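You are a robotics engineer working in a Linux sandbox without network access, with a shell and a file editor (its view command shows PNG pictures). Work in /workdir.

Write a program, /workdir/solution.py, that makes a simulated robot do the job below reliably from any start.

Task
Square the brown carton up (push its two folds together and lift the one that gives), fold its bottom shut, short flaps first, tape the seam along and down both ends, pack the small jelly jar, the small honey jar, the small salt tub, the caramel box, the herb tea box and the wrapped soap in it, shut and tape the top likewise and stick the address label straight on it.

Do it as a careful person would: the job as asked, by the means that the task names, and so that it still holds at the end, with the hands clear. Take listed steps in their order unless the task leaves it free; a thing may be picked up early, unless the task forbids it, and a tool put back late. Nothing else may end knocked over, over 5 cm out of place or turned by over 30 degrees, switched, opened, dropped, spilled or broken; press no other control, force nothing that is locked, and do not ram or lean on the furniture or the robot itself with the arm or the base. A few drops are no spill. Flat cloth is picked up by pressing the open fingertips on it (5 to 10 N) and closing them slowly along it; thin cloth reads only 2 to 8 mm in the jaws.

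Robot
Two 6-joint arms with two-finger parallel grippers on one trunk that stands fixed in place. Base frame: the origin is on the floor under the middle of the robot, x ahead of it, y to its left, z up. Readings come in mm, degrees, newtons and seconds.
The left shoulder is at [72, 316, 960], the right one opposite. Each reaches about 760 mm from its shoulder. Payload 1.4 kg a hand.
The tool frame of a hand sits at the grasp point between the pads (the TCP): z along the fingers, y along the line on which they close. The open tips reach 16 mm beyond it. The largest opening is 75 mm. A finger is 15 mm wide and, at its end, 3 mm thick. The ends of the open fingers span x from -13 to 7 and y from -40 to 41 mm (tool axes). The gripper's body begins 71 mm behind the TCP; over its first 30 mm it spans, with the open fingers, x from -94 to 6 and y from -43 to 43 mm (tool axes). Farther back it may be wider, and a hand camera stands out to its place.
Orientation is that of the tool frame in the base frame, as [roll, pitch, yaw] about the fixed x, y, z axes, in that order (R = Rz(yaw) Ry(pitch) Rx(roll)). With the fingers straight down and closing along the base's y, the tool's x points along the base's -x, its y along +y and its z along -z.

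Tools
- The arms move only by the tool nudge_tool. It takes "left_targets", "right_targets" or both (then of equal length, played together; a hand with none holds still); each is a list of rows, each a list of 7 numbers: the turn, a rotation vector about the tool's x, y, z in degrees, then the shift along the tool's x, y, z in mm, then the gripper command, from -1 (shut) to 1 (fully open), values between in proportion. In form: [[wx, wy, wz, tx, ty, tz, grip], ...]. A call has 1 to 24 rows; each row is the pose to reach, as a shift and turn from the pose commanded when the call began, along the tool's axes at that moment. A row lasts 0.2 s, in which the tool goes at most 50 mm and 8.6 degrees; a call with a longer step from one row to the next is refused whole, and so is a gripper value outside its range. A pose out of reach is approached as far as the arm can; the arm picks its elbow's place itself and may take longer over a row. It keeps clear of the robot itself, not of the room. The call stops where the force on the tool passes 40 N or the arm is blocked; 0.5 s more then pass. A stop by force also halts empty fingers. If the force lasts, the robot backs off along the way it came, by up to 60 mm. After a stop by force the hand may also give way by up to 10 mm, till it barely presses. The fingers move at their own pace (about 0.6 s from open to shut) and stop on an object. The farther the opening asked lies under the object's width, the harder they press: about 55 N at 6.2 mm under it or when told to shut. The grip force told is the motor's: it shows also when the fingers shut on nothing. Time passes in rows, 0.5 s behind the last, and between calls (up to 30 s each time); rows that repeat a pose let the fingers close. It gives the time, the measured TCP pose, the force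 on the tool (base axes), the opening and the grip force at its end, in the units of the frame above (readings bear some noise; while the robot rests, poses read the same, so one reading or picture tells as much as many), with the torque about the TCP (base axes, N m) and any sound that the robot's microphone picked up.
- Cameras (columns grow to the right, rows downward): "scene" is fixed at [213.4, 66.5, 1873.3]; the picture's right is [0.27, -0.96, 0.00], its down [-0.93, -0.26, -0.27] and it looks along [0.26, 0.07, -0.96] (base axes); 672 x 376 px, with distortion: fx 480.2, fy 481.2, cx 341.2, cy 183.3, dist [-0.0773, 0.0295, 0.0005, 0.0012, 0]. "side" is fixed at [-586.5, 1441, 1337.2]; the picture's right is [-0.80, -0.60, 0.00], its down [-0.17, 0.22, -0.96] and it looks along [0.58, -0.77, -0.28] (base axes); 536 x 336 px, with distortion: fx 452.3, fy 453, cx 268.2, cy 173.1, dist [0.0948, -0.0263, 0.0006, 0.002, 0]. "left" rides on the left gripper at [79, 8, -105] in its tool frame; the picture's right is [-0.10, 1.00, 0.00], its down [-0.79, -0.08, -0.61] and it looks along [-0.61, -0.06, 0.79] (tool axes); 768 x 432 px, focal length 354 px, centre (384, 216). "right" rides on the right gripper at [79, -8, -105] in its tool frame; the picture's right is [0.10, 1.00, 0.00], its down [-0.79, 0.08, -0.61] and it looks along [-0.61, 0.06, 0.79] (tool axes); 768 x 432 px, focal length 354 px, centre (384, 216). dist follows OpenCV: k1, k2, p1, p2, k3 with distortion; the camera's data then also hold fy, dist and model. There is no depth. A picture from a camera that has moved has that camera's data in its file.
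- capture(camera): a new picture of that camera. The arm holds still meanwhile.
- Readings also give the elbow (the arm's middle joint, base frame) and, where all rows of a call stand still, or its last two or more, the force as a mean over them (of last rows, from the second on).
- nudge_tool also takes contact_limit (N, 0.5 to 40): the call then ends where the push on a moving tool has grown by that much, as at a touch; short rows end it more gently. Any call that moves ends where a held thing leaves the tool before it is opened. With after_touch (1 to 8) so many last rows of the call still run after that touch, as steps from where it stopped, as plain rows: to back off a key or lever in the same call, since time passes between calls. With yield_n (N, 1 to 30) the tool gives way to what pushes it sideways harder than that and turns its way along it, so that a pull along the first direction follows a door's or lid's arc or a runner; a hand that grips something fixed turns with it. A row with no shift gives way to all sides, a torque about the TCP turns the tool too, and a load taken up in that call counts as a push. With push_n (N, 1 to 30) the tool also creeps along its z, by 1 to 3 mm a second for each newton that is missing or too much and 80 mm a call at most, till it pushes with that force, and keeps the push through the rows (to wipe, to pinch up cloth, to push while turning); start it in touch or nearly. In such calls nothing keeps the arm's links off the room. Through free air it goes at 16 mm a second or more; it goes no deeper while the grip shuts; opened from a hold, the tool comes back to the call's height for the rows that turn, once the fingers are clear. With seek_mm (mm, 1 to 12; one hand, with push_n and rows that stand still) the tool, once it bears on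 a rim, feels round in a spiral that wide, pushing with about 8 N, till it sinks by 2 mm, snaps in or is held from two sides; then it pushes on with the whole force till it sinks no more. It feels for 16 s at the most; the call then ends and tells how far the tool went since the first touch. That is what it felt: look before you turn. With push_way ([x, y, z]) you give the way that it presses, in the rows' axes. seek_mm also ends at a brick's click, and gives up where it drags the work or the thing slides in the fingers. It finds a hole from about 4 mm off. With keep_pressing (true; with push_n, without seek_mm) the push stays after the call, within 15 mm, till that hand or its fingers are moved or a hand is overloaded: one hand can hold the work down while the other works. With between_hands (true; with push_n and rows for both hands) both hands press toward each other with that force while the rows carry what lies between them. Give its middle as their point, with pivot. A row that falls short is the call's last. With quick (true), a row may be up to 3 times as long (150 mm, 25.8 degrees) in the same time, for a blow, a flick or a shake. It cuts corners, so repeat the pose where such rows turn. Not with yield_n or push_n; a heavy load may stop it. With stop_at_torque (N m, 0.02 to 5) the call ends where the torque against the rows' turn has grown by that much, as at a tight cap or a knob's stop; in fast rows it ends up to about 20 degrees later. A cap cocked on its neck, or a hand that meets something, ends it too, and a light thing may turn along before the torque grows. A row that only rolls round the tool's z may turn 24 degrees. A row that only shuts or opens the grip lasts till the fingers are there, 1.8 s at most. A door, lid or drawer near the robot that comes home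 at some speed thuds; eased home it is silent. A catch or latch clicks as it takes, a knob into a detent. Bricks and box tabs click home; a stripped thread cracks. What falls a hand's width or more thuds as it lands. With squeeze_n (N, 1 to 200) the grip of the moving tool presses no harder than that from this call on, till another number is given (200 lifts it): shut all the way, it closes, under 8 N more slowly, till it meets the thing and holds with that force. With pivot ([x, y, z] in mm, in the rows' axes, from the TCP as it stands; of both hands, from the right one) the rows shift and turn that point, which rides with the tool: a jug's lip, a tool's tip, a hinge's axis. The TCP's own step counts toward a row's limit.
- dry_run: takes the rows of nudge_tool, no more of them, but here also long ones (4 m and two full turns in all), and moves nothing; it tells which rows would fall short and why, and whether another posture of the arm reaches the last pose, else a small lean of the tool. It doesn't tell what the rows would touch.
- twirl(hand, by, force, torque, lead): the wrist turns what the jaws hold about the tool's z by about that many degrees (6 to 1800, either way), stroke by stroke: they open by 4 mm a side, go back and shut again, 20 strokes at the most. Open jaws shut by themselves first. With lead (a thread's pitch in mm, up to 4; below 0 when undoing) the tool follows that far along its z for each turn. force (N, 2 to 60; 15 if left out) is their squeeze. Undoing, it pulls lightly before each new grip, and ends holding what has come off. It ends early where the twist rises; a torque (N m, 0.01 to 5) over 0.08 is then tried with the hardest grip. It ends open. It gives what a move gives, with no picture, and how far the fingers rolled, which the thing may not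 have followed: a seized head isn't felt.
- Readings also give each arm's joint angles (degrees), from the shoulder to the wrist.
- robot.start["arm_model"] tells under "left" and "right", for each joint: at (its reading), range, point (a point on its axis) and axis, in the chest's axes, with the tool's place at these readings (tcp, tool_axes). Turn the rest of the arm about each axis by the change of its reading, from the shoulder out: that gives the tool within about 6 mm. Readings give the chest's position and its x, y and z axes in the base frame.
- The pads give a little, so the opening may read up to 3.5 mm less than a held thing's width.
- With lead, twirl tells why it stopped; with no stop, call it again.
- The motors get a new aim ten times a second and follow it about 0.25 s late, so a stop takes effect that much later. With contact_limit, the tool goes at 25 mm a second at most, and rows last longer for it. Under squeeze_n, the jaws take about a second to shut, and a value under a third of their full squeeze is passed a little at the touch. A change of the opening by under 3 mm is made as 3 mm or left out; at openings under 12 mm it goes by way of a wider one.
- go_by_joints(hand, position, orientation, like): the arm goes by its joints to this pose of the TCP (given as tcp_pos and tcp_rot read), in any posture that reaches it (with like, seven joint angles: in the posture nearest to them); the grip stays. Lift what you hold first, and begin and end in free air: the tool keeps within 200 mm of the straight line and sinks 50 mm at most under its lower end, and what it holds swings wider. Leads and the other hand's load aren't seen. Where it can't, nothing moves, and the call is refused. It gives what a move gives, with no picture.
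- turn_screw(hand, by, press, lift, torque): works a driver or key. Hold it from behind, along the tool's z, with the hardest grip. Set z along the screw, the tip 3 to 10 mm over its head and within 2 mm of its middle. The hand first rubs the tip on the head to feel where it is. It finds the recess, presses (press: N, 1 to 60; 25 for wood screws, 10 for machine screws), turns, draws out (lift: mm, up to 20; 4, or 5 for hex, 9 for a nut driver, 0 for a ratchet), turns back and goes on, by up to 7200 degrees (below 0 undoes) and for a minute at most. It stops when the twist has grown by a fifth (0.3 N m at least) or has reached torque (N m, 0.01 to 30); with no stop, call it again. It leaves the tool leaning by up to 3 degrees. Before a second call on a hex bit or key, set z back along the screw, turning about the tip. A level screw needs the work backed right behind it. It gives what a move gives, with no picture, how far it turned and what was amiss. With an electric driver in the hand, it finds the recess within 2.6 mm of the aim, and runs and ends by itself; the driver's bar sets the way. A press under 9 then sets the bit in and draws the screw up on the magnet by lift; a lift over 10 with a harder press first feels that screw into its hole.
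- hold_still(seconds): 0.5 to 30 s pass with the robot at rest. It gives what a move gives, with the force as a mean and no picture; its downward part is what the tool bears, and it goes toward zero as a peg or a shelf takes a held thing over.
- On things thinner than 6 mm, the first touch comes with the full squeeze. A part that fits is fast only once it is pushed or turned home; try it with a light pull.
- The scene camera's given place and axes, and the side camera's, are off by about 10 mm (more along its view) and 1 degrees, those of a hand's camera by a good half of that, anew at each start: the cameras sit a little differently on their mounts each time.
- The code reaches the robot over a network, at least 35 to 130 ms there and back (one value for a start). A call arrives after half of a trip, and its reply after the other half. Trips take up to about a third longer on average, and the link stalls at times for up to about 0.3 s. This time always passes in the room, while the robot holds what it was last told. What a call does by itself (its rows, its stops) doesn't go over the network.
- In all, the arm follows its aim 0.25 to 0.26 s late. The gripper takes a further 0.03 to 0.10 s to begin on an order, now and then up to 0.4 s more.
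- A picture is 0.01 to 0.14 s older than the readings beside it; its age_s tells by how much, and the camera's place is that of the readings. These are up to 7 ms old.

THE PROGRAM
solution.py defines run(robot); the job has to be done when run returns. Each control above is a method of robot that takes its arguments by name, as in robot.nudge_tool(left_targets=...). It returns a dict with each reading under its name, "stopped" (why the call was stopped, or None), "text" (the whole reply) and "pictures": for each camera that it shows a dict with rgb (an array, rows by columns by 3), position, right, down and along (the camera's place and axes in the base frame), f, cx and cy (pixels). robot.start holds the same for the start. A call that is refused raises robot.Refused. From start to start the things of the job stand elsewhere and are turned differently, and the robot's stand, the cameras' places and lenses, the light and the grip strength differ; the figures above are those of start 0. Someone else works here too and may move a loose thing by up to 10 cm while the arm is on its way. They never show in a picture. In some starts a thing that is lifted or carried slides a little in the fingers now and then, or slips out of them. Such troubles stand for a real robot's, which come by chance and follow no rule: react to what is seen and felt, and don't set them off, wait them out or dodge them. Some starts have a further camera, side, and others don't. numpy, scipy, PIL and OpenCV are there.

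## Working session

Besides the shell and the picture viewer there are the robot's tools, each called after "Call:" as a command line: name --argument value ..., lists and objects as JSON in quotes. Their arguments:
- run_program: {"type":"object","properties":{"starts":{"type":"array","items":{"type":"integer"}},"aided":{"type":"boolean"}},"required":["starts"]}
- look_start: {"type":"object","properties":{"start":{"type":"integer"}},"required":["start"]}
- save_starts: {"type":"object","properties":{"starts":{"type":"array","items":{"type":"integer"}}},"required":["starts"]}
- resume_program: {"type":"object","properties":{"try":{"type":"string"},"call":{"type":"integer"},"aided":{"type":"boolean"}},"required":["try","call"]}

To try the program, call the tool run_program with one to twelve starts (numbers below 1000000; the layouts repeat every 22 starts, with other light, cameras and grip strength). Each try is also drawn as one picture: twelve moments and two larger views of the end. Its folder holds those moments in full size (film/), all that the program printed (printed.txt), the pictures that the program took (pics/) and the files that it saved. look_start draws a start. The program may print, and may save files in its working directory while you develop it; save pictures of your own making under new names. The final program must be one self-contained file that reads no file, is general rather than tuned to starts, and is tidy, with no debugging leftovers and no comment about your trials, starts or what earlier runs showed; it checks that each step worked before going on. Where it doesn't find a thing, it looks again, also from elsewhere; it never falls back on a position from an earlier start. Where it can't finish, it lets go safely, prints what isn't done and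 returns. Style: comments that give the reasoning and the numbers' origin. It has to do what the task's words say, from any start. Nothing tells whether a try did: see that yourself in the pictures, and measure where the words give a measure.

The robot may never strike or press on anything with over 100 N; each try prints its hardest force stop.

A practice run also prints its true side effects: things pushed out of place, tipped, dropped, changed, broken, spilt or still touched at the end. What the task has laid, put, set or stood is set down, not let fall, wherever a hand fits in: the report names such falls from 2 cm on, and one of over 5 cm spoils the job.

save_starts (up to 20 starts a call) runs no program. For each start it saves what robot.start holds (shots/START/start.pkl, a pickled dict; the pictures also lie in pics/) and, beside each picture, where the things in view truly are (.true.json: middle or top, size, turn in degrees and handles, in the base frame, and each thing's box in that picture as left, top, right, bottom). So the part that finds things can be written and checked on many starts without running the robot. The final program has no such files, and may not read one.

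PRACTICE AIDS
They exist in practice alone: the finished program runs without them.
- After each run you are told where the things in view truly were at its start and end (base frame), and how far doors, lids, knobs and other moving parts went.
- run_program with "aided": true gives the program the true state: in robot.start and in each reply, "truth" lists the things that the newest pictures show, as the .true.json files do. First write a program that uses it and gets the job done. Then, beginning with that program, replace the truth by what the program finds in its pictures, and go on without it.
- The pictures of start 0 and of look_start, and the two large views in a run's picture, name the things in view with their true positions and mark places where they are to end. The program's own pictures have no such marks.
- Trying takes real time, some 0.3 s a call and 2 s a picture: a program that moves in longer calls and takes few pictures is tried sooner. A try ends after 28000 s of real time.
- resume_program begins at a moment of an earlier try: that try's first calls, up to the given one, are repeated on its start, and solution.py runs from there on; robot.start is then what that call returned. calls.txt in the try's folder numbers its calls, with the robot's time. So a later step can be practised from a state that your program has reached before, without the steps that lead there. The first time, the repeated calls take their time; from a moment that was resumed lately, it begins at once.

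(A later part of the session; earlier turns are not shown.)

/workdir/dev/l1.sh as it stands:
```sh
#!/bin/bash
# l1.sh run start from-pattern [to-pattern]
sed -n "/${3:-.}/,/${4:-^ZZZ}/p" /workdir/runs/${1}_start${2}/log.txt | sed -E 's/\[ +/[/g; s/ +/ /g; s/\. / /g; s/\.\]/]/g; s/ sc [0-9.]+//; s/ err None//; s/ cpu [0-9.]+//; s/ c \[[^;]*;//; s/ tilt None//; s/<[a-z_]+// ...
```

Call:
resume_program --try "115_start98" --call 293 --aided true

```text
start 98: the program ran to its end; ended at 457 s after 29 calls; force stops 0; side effects: none; picture: runs/119_start98/film.png
truly, at the start (base frame, mm): brown carton middle [485.0, 225.0, 722.0], turned -90.0 degrees; small jelly jar middle [508.0, 632.0, 751.0], turned -177.0 degrees; brown carton inside top [440.0, 225.0, 798.0], turned -90.0 degrees; small honey jar middle [442.0, 427.0, 751.0], turned -118.0 degrees; small salt tub middle [437.0, 659.0, 750.0], turned 89.0 degrees; caramel box middle [340.0, -223.0, 750.0], turned -92.0 degrees; herb tea box middle [360.0, -93.0, 752.0], turned -134.0 degrees; wrapped soap middle [357.0, -330.0, 737.0], turned -131.0 degrees; address label middle [555.0, 485.0, 795.0], turned -90.0 degrees; brown carton back bottom flap middle [396.0, 75.0, 731.0], turned to 0.0 degrees (shut 90.0, open 0.0); brown carton back wall middle [485.0, 75.0, 731.0], turned to 178.0 degrees (shut 90.0, open 0.0); brown carton left bottom flap middle [400.0, 260.0, 728.0], turned to 0.0 degrees (shut 90.0, open 0.0); brown carton front bottom flap middle [396.0, 225.0, 722.0], turned to 0.0 degrees (shut 90.0, open 0.0); brown carton left wall middle [485.0, 260.0, 728.0], turned to 2.0 degrees (shut 90.0, open 0.0); brown carton back top flap middle [574.0, 75.0, 731.0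], turned to 0.0 degrees (shut 90.0, open 0.0); brown carton left top flap middle [570.0, 260.0, 728.0], turned to 0.0 degrees (shut 90.0, open 0.0)
truly, at the end (base frame, mm): brown carton middle [564.0, -58.0, 834.0], turned 75.0 degrees; small jelly jar middle [508.0, 632.0, 751.0], turned -177.0 degrees; brown carton inside top [541.0, 28.0, 834.0], turned 75.0 degrees; small honey jar middle [442.0, 427.0, 751.0], turned -118.0 degrees; small salt tub middle [437.0, 659.0, 750.0], turned 89.0 degrees; caramel box middle [374.0, -419.0, 750.0], turned -90.0 degrees; herb tea box middle [448.0, -373.0, 752.0], turned -133.0 degrees; wrapped soap middle [357.0, -330.0, 737.0], turned -131.0 degrees; address label middle [555.0, 485.0, 795.0], turned -90.0 degrees; brown carton front bottom flap middle [500.0, -9.0, 834.0], turned to 51.1 degrees (shut 90.0, open 0.0); brown carton right bottom flap middle [537.0, 29.0, 907.0], turned to 87.0 degrees (shut 90.0, open 0.0); brown carton back bottom flap middle [524.0, 82.0, 834.0], turned to 51.1 degrees (shut 90.0, open 0.0); brown carton right wall middle [584.0, 17.0, 945.0], turned to 89.9 degrees (shut 90.0, open 0.0); brown carton left bottom flap middle [537.0, 29.0, 760.0], turned to 87.0 degrees (shut 90.0, open 0.0); brown carton back wall middle [604.0, 91.0, 833.0], turned to 90.1 degrees (shut 90.0, open 0.0); brown carton left wall middle [584.0, 17.0, 722.0], turned to 89.9 degrees (shut 90.0, open 0.0)
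truly, parts that move: brown carton back bottom flap turns from 90 (shut) to 0 (open) degrees: 0 at the start, 0 to 90.3 on the way, 51.1 at the end; brown carton back wall turns from 90 (shut) to 0 (open) degrees: 178 at the start, 90.1 to 178 on the way, 90.1 at the end; brown carton left bottom flap turns from 90 (shut) to 0 (open) degrees: 0 at the start, 0 to 90 on the way, 87 at the end; brown carton front bottom flap turns from 90 (shut) to 0 (open) degrees: 0 at the start, 0 to 90.3 on the way, 51.1 at the end; brown carton left wall turns from 90 (shut) to 0 (open) degrees: 2 at the start, 2 to 89.9 on the way, 89.9 at the end; brown carton back top flap turns from 90 (shut) to 0 (open) degrees: 0 at the start, 0 to 0.2 on the way, 0.1 at the end; brown carton left top flap turns from 90 (shut) to 0 (open) degrees: 0 at the start, 0 to 1.3 on the way, 1.3 at the end; brown carton front top flap turns from 90 (shut) to 0 (open) degrees: 2 at the start, -1.4 to 2 on the way, -1.2 at the end
FAILED seal Failed('the carton is not to be seen')
```

```bash
cd /workdir; dev/l1.sh 119 98 | tail -30; dev/l1.sh 118 111 'CKPT seal' | grep -v '^ r \|shove' | sed -n '60,110p' | grep -v 'tow' | head -30
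```

```text
 anchored [-0.3 0.1 -0 0 -0.2 0 ] 420
 anchored [-0.2 -0 0 -0 -0 -0.1] 421
#323 go | r [305 -233 987] e[-1 0 0] f[-0.3 -0.3 1.4] g75
gun [694.1 -387.3 95.6] [540.1 -268.6 45.5]
CKPT seal call 325 t 422
 recognise on flaps [0.0] [468 -44 -31 89 88 88 50 55]
#329 go | l [306 233 986] e[-1 0 -1] f[-0.3 -0 0.9] g75
#330 go | r [306 -233 987] e[-1 0 0] f[-0.2 -0.3 1.1] g75
#334 go | l [310 503 977] e[-3 1 3] f[0 0.1 -1.9] g75
#335 go | r [311 -350 957] e[0 1 -2] f[-0.2 -0.5 2.3] g75
 dq [-0.4 0.7 -3.6 3 -0.7 -0.8]
#339 go | l [426 485 971] e[1 2 6] f[1.7 0.1 -3.7] g75
 anchored [0.5 0.7 -2.3 0.5 -0.6 -0.3] 443
#341 go | r [404 -320 943] e[1 -1 -1] f[0.3 0 0.7] g75
#345 go | l [348 277 923] e[-5 -2 -1] f[0.2 -0 0.8] g75
#346 go | r [360 -21 900] e[1 0 0] f[0.7 1.8 -1.3] g75
 ! Failed: the carton is not to be seen
FAILED seal the carton is not to be seen
 dq [2.9 -0.2 0.4 -0.9 0.6 1.5]
#304 go | r [306 -230 986] e[0 3 -1] f[-0.6 -0.8 0.9] g75
 saw tape gun [605 -463 52] moved 16 sup 0.80/70 err [-10.6 6.9 -1.1] 
#307 go | r [617 -454 826] e[3 0 2] f[-0.7 -0.1 1.4] g75
 saw tape gun [605 -466 51] moved 3 sup 0.58/77 err [-8.6 4.6 -2.8] 
#310 seize_gun | r [613 -455 732] e[0 2 -1] f[-0.2 -0.4 0 ] g75
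#311 seize_gun | r [614 -456 732] e[1 1 -1] f[-0.2 -0.2 -0.2] g22
#312 seize_gun | r [614 -457 774] e[0 0 -4] f[-1.9 -0.3 2.9] g22
#313 lay_gun | r [590 -445 739] e[2 -1 5] f[0.7 0.3 -1.9] g22 CLEAR-5
#314 lay_gun | r [592 -445 737] e[4 -1 4] f[-0.1 0.2 -1.9] g22
#315 lay_gun | r [593 -446 736] e[5 -2 3] f[-0.3 0.4 -2 ] g75
#316 lay_gun | r [587 -443 817] e[-1 1 -5] f[-0.9 -0.4 1.5] g75
 dq [0.3 -1.6 2.8 -2.3 0.1 0.9]
#317 go | r [611 -418 819] e[0 0 2] f[-0.5 0.6 -1.2] g75
 saw tape gun [584 -458 49] moved 6 sup 0.87/164 err [-0.9 -1.3 1.1] 
#320 seize_gun | r [615 -422 729] e[0 0 2] f[-0.5 0.1 -0.6] g75
#321 seize_gun | r [613 -421 724] e[-2 1 -3] f[-0.1 -0.1 -0.5] g22
#322 seize_gun | r [616 -423 767] e[1 -1 -5] f[-0.8 -0.5 2.1] g22
#323 lift | r [616 -423 830] e[0 -1 -2] f[-1.1 -0 2.4] g22
 saw carton [495 -57 -34 88 81 81 51 59] moved 5 sup 0.90/199 cin [490, -52, 891] yaw -34.0; bb=49 lb=89 rb=89 lt=1 lw=87 rw=87
beside 52.13300807568878 71.32524444250771 [445.4 -23.5 899 ] [0.4 -0.3 -0.9]
#326 go | l [446 -25 969] e[1 -2 0] f[0.3 -0.2 -0.4] g75
#327 hold_shut | l [441 -21 906] e[-4 3 7] f[2.4 -2 -25.5] g45
#329 go | r [587 -91 1102] e[0 3 -6] f[-1.1 -0.7 1.1] g22
 roller [141 2 -4] f [0 0 -0] gun ('true', [141.0, 2.0, -4.0], 92) [490, -51, 891] yaw -34.0; bb=90 fb=90 lb=90 rb=90 
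#358 lift | l [443 -24 944] e[-2 -1 -5] f[-0.6 0.6 3.1] g44
#359 go | l [245 328 976] e[1 -2 2] f[-0.3 -0.1 -2.1] g44
 roller [-101 0 18] f [-1 -1 1] gun ('true', [-98.0, 3.0, 17.0], 90) [484, -49, 891] yaw -35.0; bb=90 fb=90 lb=90 lt=1 b
beside 45.12993736976828 43.44380900980617 [496.6 -46.4 899 ] [-0 -0.6 -0.8]
#381 go | l [497 -49 938] e[0 -2 4] f[0.1 -0.6 -0.9] g0
```

View /workdir/runs/119_start98/film.png

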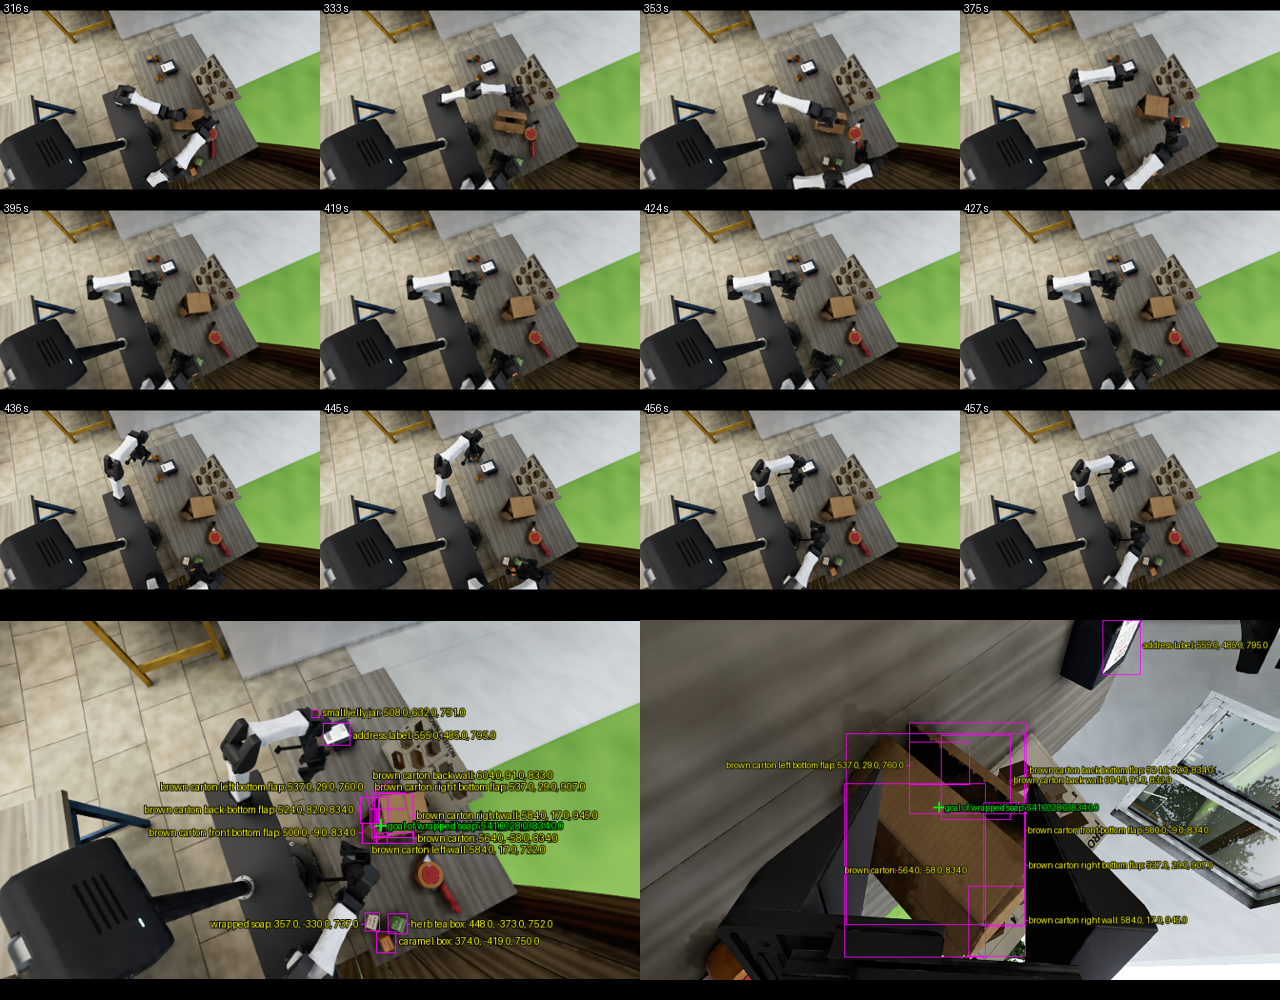

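```bash
cd /workdir; wc -l src/*.py; cat src/i_tape.py
```

```text
   226 src/a_geom.py
   349 src/b_arm.py
   302 src/c_see.py
   347 src/d_things.py
   183 src/e_survey.py
   129 src/f_carry.py
   343 src/g_open.py
   374 src/h_fold.py
   371 src/i_tape.py
    71 src/j_turn.py
   133 src/k_pack.py
   103 src/l_label.py
    57 src/z_run.py
  2988 total
# =====================================================================================
# Taping. The gun's axes: u from the handle to the roller, v toward the blade, w up as it lies.
# =====================================================================================
# The hand takes the handle from above with its camera toward the roller, leaning 20 degrees to clear the roll.
GUN_GRIP, GUN_GRIP_AT = frame(V(sind(20), 0, -cosd(20)), -Y), V(45, 0, -6)
ROLLER = V(235, -33, 0)
ROLLER_IN_HAND = (ROLLER - GUN_GRIP_AT) @ GUN_GRIP


def gun_axes(a, angle):
    """The gun upright, to be drawn along -a, with its handle `angle` over the level."""
    u, v = a * cosd(angle) - Z * sind(angle), a * sind(angle) + Z * cosd(angle)
    return np.c_[u, v, np.cross(u, v)]


def gun_hand(carton, along, over, angle):
    """The hand's pose with the roller's middle so far along the seam and so high over the top."""
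    a = toward(carton.x[2])
    R = gun_axes(a, angle) @ GUN_GRIP
    return carton.top + a * along + Z * over - R @ ROLLER_IN_HAND, R


def gun_grip(x, grip=(GUN_GRIP_AT, GUN_GRIP)):
    """The hand's pose on the gun as it lies at x."""
    return local(x, grip[0] + Z * Gun.AXIS), rot(Z, x[2]) @ grip[1]


def seize_gun(bot, grip):
    R, gun = bot.right, bot.gun
    for margin in (45, 60, 75, 0):
        p, A = gun_grip(gun.x, grip)
        bot.go(R, p + Z * 90, R.reaching(A, p + Z * 90), 1)
        if follow(bot, gun, None, R) > 20:
            continue
        p, A = gun_grip(gun.x, grip)
        if R.reach(p, A)[1] < -3:
            return False
        bot.play({R: R.plan([(p + Z * 35, A), (p + Z * 12,), (p,)], step=20)})
        if R.pose()[0][2] < p[2] + 8:
            bot.play({R: R.plan([(None, None, -1)], rows=6)}, squeeze_n=200)
            if 18 < R.gap < 28:
                balls = V(*[(u, 0, 0, 15) for u in (-50, -25, 0, 25, 50)], *[(*V(133, 25, 0) + c, 28) for c in ring(30, 0, 6)],
                          (235, -33, -16, 14), (235, -33, 16, 14), (195, -15, 0, 26), (90, -20, -24, 18), (140, -28, -24, 14))
                R.held = np.c_[(balls[:, :3] - grip[0]) @ grip[1], balls[:, 3]]
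                R.load = 4.3, (V(105, 10, 0) - grip[0]) @ grip[1]
                bot.move(R, p + Z * 45, step=15)
                if R.gap > 18:
                    bot.things.remove(gun)
                    bot.gun_home, R.lost_at = gun.x.copy() if bot.gun_home is None else bot.gun_home, None
                    return True
                R.load = R.held = None
        bot.play({R: R.plan([(None, None, 1), (p + Z * 45,)])})
        clear_for(bot, R, [(p, A)], margin)  # the hand may have stood on goods that are nearer than they seemed
    raise Failed('the tape gun could not be picked up')


def lay_gun(bot, x, grip):
    R, (p, A) = bot.right, gun_grip(x, grip)
    if R.gap > 15 and norm(R.aim[0] - p) > 150:
        bot.go(R, p + Z * 100, R.reaching(A, p + Z * 100))
    if R.gap > 15:
        bot.play({R: R.plan([(p + Z * 40, A), (p + Z * 15,), (p + Z * 2,)], step=20)})
    if R.gap < 15:
        return find_lost(bot, R, bot.gun)
    R.load = R.held = None
    bot.gun.x = x
    bot.things.append(bot.gun)
    bot.move(R, p, rows=2)
    bot.move(R, grip=1)
    bot.play({R: R.plan([(p + Z * 40,), (p + Z * 90, R.reaching(A, p + Z * 90))], step=25)})


def rate_gun(bot, xs, grip):
    """The merit of these places of the gun for a grip: the hand's room and reach."""
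    ps, As = (V(*part) for part in zip(*[gun_grip(x, grip) for x in xs]))
    return bot.rate(bot.right, ps[:, None] + V(0 * Z, 45 * Z), As[:, None], 75, bot.obstacles(bot.gun), room=10)


def shift_gun(bot, goal):
    """Moves the gun toward this place. A grip with the camera over the handle's end is of no use for taping, but reaches farther.

    Where no grip reaches both places, the gun is slid under a fingertip on its hub, 12 cm at most.
    """
    R, gun = bot.right, bot.gun
    grips = [(V(u, 0, -6), frame(V(sind(lean), 0, -cosd(lean)), Y)) for u in (42, 20, 0) for lean in (20, 30, 40)]
    grip = max(grips + [(GUN_GRIP_AT, GUN_GRIP)], key=lambda g: rate_gun(bot, (gun.x, goal), g).min() + 0.1 * g[0][0])
    if min(R.reach(*gun_grip(x, grip))[1] for x in (gun.x, goal)) > -3:
        clear_for(bot, R, [gun_grip(x, grip) for x in (gun.x, goal)])
        if seize_gun(bot, grip):
            lay_gun(bot, goal, grip)
    else:
        bot.gun_home = gun.x.copy() if bot.gun_home is None else bot.gun_home
        shift = local(goal, Gun.HUB) - local(gun.x, Gun.HUB)
        tow(bot, gun, np.linspace(gun.x, gun.x + shift * min(1, 120 / norm(shift)), 9), {R: Gun.HUB}, 6, 2.5)
        watch(bot, R)
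        follow(bot, gun, None, R)


def gun_rim(x):
    return local(x, np.r_[grid((-55, 0, 55), (-12, 12), [30]), ring(55, 30) + V(133, 22, 0), grid([245], (-45, 0), [30])])


def make_gun_handy(bot):
    """Moves the gun if it crowds the carton's places, or if the taping grip on it is beyond the arm's reach or the wrist's roll."""
    gun, zone = bot.gun, [block(local(x, 0 * X), (125, 95, 99), rot(Z, x[2])) for x in bot.places.values()]
    for _ in range(5):
        p, A = gun_grip(gun.x)
        if distance(gun_rim(gun.x), zone).min() > 10 and min(bot.right.reach(p + Z * rise, A)[1] for rise in (0, 45)) > 2:
            return
        home = gun.x if bot.gun_home is None else bot.gun_home
        xs = home + grid(np.arange(-140, 61, 10), np.arange(-165, 61, 15), np.arange(-15, 46, 5))
        rims = V(*map(gun_rim, xs))
        room = np.minimum(distance(rims, bot.obstacles(gun)).min(1), distance(rims, zone).min(1) - 15)
        merit = np.minimum(rate_gun(bot, xs, (GUN_GRIP_AT, GUN_GRIP)), 17) * 3 + 2 * np.minimum(room, 15) \
            - 0.05 * norm((xs - home) * V(1, 1, 3))
        goal = xs[merit.argmax()]
        if norm(gun_rim(goal) - gun_rim(gun.x)).max() < 9:  # there is no better place
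            return
        shift_gun(bot, goal)


def return_gun(bot):
    """Sees that the gun lies where it was first taken from, well within 5 cm and 30 degrees. The parcel makes way."""
    if bot.gun_home is None:
        return
    gun, carton, home, ends = bot.gun, bot.carton, Gun(bot.gun_home), V((0, 0, 0), (120, 0, 0))
    for _ in range(7):
        watch(bot, bot.right)
        follow(bot, gun, None, bot.right)
        if norm(local(gun.x, ends) - local(home.x, ends)).max() < 25:
            return
        if min(distance(corners(part), home.blocks()).min() for part in carton.blocks()) > 12 \
                and distance(gun_rim(home.x), carton.blocks()).min() > 12:
            shift_gun(bot, home.x)
        elif carton.state == 'upright' and carton.taped:
            xs = carton.x[:3] + grid(np.arange(-105, 31, 15), np.arange(0, 181, 15), [0])
            room = rate_room(xs, rim(114, 79, 30), home.blocks() + bot.obstacles(carton, gun)[1:], 45)
            shift_parcel(bot, xs[(room - 0.1 * norm(xs - carton.x[:3]) - np.maximum(0, bot.edge + 140 - xs[:, 0])).argmax()])
    raise Failed('the tape gun could not be put back')


def take_gun(bot):
    for _ in range(3):
        make_gun_handy(bot)
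        clear_for(bot, bot.right, [gun_grip(bot.gun.x)])
        if seize_gun(bot, (GUN_GRIP_AT, GUN_GRIP)):
            return lift(bot, bot.right, height=60)
    raise Failed('the tape gun is out of reach')


def put_gun(bot):
    lay_gun(bot, bot.gun.x, (GUN_GRIP_AT, GUN_GRIP))


def beside_gun(bot, spots, Rs, gap, force, strokes):
    """Of all these places for the left fingertips and tool axes, the pair that leaves the gun most room.

    strokes: the gun's poses with their pushes. The controller minds the arms as commanded, that is, bent by their pushes.
    """
    L, R = bot.arms
    a = toward(bot.carton.x[2])
    qs = [R.reach(*gun_hand(bot.carton, *pose))[0] for pose, _ in strokes]
    bent = [arm_balls(1, q + R.deflection(q, (a * push[0] + Z * push[1], ROLLER_IN_HAND)), 24) for q, (_, push) in zip(qs, strokes)]
    spots, Rs = np.repeat(spots, len(Rs), 0), np.tile(Rs, (len(spots), 1, 1))
    merit = bot.rate(L, (spots - Rs @ TIP)[:, None] + V(0 * Z, 40 * Z), Rs[:, None], gap, bot.obstacles(bot.carton),
                     other=[np.concatenate(part) for part in zip(*map(R.balls, qs))])
    merit += -20 * Rs[:, 2, 2] - 6 * np.arange(len(spots)) / len(spots)

    def apart(i):
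        q = L.reach(spots[i] - Rs[i] @ TIP, Rs[i])[0]
        middles, radii = arm_balls(-1, q + L.deflection(q, (-force * Z, TIP)), gap)
        return min((norm(middles[:, None] - m) - radii[:, None] - r).min() for m, r in bent)

    best = max(merit.argsort()[-60:], key=lambda i: merit[i] + min(apart(i), 45))
    LOG('beside', merit[best], apart(best), spots[best], Rs[best][:, 2])  #D
    return spots[best], Rs[best]


def hold_shut(bot):
    """The left fingertips press one long flap each down, near the near end, and come together as the flaps sink."""
    L, carton = bot.left, bot.carton
    az = carton.x[2]
    Rs = V(*[frame(toward(az + skew) * sind(lean) - Z * cosd(lean), toward(az + skew + 90))
             for skew in (0, -15, 15, -30) for lean in (20, 30, 40, 50)])
    spot, A = beside_gun(bot, carton.top - toward(az) * V([60], [75]), Rs, 50, 20,
                         (((END - 16, 12, 80), (0, -11)), ((45, 12, 85), (0, -11))))
    bot.go(L, spot + Z * 70, A, 1, point=TIP)
    bot.play({L: L.plan([(spot + Z * height, None, opening(gap), -Z * force) for height, gap, force in
                         ((40, 75, 2), (28, 72, 7), (18, 65, 10), (10, 55, 13), (3, 48, 16), (0, 44, 20))], TIP, rows=2)})
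    carton.expect(left=90, right=90, far=90, near=90)
    if L.at(TIP)[2] > spot[2] + 10:
        raise Failed('the long flaps do not lie flat')


def roller(bot):
    """Where the roller's middle is: along the seam, to its left, and over the top."""
    return (bot.right.at(ROLLER_IN_HAND) - bot.carton.top) @ rot(Z, bot.carton.x[2])


def swing(bot, *poses):
    """Takes the roller through free air by way of these poses: along the seam, over the top, the handle's angle."""
    L, R = bot.arms
    if R.gap < 15:
        R.load = R.held = None
        raise Failed('the tape gun slipped out')
    plans = {R: R.plan([(p + A @ ROLLER_IN_HAND, A, None, 0 * X) for pose in poses for p, A in [gun_hand(bot.carton, *pose)]],
                       ROLLER_IN_HAND, step=15)}
    bot.play({**plans, L: L.plan([(None, None, None, Z * L.pushing[2])], TIP, rows=2)})
    if R.adrift:
        bot.anchor(R)


def guide(bot, pose, push):
    """Takes the roller to a pose with a push (along the seam, up). Tells how far it is off."""
    L, R, a = bot.left, bot.right, toward(bot.carton.x[2])
    p, A = gun_hand(bot.carton, *pose)

    def answer(force):  # the left hand takes most of the level push, which would tip the carton
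        return L.plan([(None, None, None, Z * L.pushing[2] - 0.7 * force * LEVEL)], TIP, rows=2)

    bot.creep(R, [(p + A @ ROLLER_IN_HAND, A, None, a * push[0] + Z * push[1])], ROLLER_IN_HAND,
              answer if L.pushing[2] < -5 else None, most=np.hypot(norm(push), 4.5), rows=2, rolling=True, slack=4)
    if R.adrift:  # a stop also ends the left hand's hold
        swing(bot, pose - 25 * push / (norm(push) + 1e-6))
        raise Failed('the tape gun was blocked')
    return norm(roller(bot) - V(pose[0], 0, pose[1]))


def roll(bot, path, push, cut=0):
    """Lands the roller on a face, presses it along a path of poses and lifts it off. Tells how much deeper the face lay.

    On so soft an arm one newton throws the roller 15 mm, so it touches before it pushes, and rounds no edge while it does.
    With `cut`, the handle is tilted on by so much at the end, which sets the blade on the tape.
    """
    path, inward, full, bot.heard = V(*path), np.r_[unit(V(*push)), 0], norm(V(*push)), ''
    poses = [pose for old, new in zip(path, path[1:]) for pose in
             np.linspace(old, new, 2 + int(norm((new - old) * V(1, 1, 2)) / 21))[1:]]
    poses += [path[-1] + Z * cut * share for share in (0.5, 1) if cut]

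    def depth():
        return (roller(bot)[::2] - path[0, :2]) @ inward[:2]

    for strength, skip in ((1, 0), (1.15, 7), (1.3, 14)):  # a roller that lands on an edge doesn't roll
        first = path[0] + (path[1] - path[0]) * skip / norm((path[1] - path[0])[:2])
        guide(bot, first - inward * 14, 0 * X)
        for deeper, force in ((6, 0.3), (6, 0.3), (5, 0.5), (0, 0.2 * full), (0, 0.55 * full)):
            guide(bot, first + inward * (depth() + deeper), inward * force)
        for pose in [first] + poses:
            for _ in range(3):  # where it lags, the push along its way grows; where it sinks, it has left the face
                face = np.clip(depth(), -25, 20)
                error = guide(bot, pose + inward * face, inward * full * strength)
                if error < 11 or depth() > 22:
                    break
            if error > 22 or depth() > 22:
                break
        rolled = (error <= 22 and depth() <= 22 or pose is poses[-1]) and 'rip' in bot.heard
        if rolled and not cut:  # the face is felt best under a light touch, which bends nothing
            guide(bot, pose + inward * face, inward * 0.5)
            face = np.clip(depth(), -14, 14)
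        swing(bot, pose + inward * face, pose + inward * (min(face, 0) - 10))
        if rolled:
            return face
        swing(bot, pose - inward * 25, path[0] - inward * 25)
    raise Failed('the tape did not take')


def brace(bot):
    """The left hand presses on the top, clear of the gun, so that the carton stands the push on its near wall."""
    L, carton = bot.left, bot.carton
    _, a, n, _ = carton.placed(carton.x)
    Rs = V(*[leaning(tilt, carton.x[2] + az, carton.x[2] + camera) for tilt in (20, 30, 40) for az in (-80, -60, -40, -20, 0)
             for camera in range(90, 271, 30)])
    spot, A = beside_gun(bot, carton.top + grid((0, 10), (20, 0, 40), [0]) @ V(n, a, Z), Rs, 0, 18,
                         (((-END, -16, 38), (0, 0)), ((-END, -16, 38), (10, 0)), ((-END, DOWN, 60), (0, 0))))
    bot.go(L, spot + Z * 35, A, -1, point=TIP)
    bot.play({L: L.plan([(spot, None, None, -2 * Z), (None, None, None, -18 * Z)], TIP, rows=3)})


END = LONG / 2 + CARD + 12  # the roller's middle when it bears on an end wall
DOWN = -58  # the tape is to go 50 mm down each end


def tape(bot):
    """Draws one strip up the far wall, along the seam and down the near wall, and cuts it there.

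    Tape comes off the roll, with a rip, only where the roller presses: with 11 N on the springy flaps, 8 N on a wall.
    It is drawn round an edge if the roller skips no more than about 45 mm there.
    """
    L, R, carton = bot.left, bot.right, bot.carton
    hold_shut(bot)
    bot.go(R, *gun_hand(carton, END + 20, 25, 65))
    swing(bot, (END + 18, -30, 80), (END + 18, DOWN, 96))
    carton.x[:2] -= toward(carton.x[2])[:2] * roll(bot, ((END, DOWN, 96), (END, -10, 90)), (-8, 0))
    gt(bot)  #D
    swing(bot, (END + 8, 20, 86), (END - 12, 28, 84))
    sunk = Y * roll(bot, ((92, 12, 82), (56, 12, 82)), (0, -11))
    lift(bot, L, height=50)
    rest(bot, L)
    sunk += Y * roll(bot, V((58, 12, 78), (0, 12, 65), (-50, 12, 52), (-99, 12, 45)) - sunk, (0, -11))
    gt(bot)  #D
    swing(bot, *V((-END + 4, 23, 42), (-END - 14, 14, 40), (-END - 14, -13, 38)) - sunk)
    brace(bot)
    roll(bot, V((-END, -13, 38), (-END, DOWN, 38)) - sunk, (9, 0), cut=22)
    gt(bot)  #D
    swing(bot, (-END - 32, DOWN + 10, 52))


def warmth(warm, green, bright):
    return np.clip(warm, 0, 1)


def peek(bot):
    """A picture of the far wall, which faces away from all cameras but one that the right hand holds out."""
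    R, carton = bot.right, bot.carton
    _, a, n, _ = carton.placed(carton.x)
    Rs = V(*[tool(ahead, aside, spin) for ahead in (10, 25, 40) for aside in (0, 20, 40) for spin in (60, 80, 100)])
    ps = carton.top + grid((130, 170, 210), (-190, -150, -110), (40, 90)) @ V(a, n, Z)
    ps, Rs = np.repeat(ps, len(Rs), 0), np.tile(Rs, (len(ps), 1, 1))
    sight = unit(carton.top + a * LONG / 2 - Z * 30 - ps - Rs @ V(79, -8, -105))
    # The fingers hide the lower half of the picture, so the wall is to lie near this ray, which is in its upper half.
    aim = np.degrees(np.arccos((sight * (Rs @ unit(V(-0.42, 0, 0.91)))).sum(1)))
    best = (bot.rate(R, ps[:, None], Rs[:, None], 75, bot.obstacles(), 25, False) - 60 * sight @ a - np.maximum(aim - 10, 0)).argmax()
    bot.go(R, ps[best], Rs[best], 1)
    return bot.look(R)


def bare(bot):
    """The number of places on the seam and on the end walls that show no tape.

    Tape is at least 0.1 warmer than the card beside it, in any light. Half of that will do, in any one view.
    """
    carton, views = bot.carton, [peek(bot)]
    watch(bot, *bot.arms)
    follow(bot, carton, None, *bot.arms)
    views += [bot.look(camera) for camera in (None, *bot.arms)]
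    turn, count = rot(Z, carton.x[2]), 0
    places = [(X * along, Z) for along in range(-90, 91, 20)]
    places += [(X * end * (LONG / 2 + CARD) - Z * 32, X * end) for end in (1, -1)]
    log = []  #D
    for place, normal in places:
        points, contrasts = carton.top + (place + grid([0], np.arange(-60, 61, 4), [0])) @ turn.T, []
        for view in views:
            values, seen = view.sample(view.map(warmth), points)
            if (seen[:19].all() or seen[12:].all()) and unit(view.eye - points[15]) @ turn @ normal > 0.15:
                contrasts.append((np.median(values[12:19]) - np.percentile(values[seen], 20)) / FULL)
        count += max(contrasts, default=1) < 0.05
        log.append(int(100 * max(contrasts, default=-1)))  #D
    LOG('   tape', *log)  #D
    return count


def seal(bot, place):
    """Tapes the folded flaps, with another strip if the first has left gaps."""
    L, R = bot.arms
    for _ in range(3):
        if not bot.carton.taped:
            check_fold(bot)
        shove(bot, place)
        take_gun(bot)
        follow(bot, bot.carton, None, L)
        with suppress(Failed):  # what has come of it is judged by the pictures
            tape(bot)
        lift(bot, L, height=50)
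        rest(bot, L)
        put_gun(bot)
        x, state = bot.carton.x, bot.carton.state
        recognise(bot, Carton(np.r_[x[:3], [90] * 5], state, taped=True), Carton(np.r_[x[:4], 88, 88, 51, 51], state))
        if not bare(bot):
            bot.carton.x[3:], bot.carton.taped = 90, True
            return
    raise Failed('the tape does not cover the seam and its ends')
```

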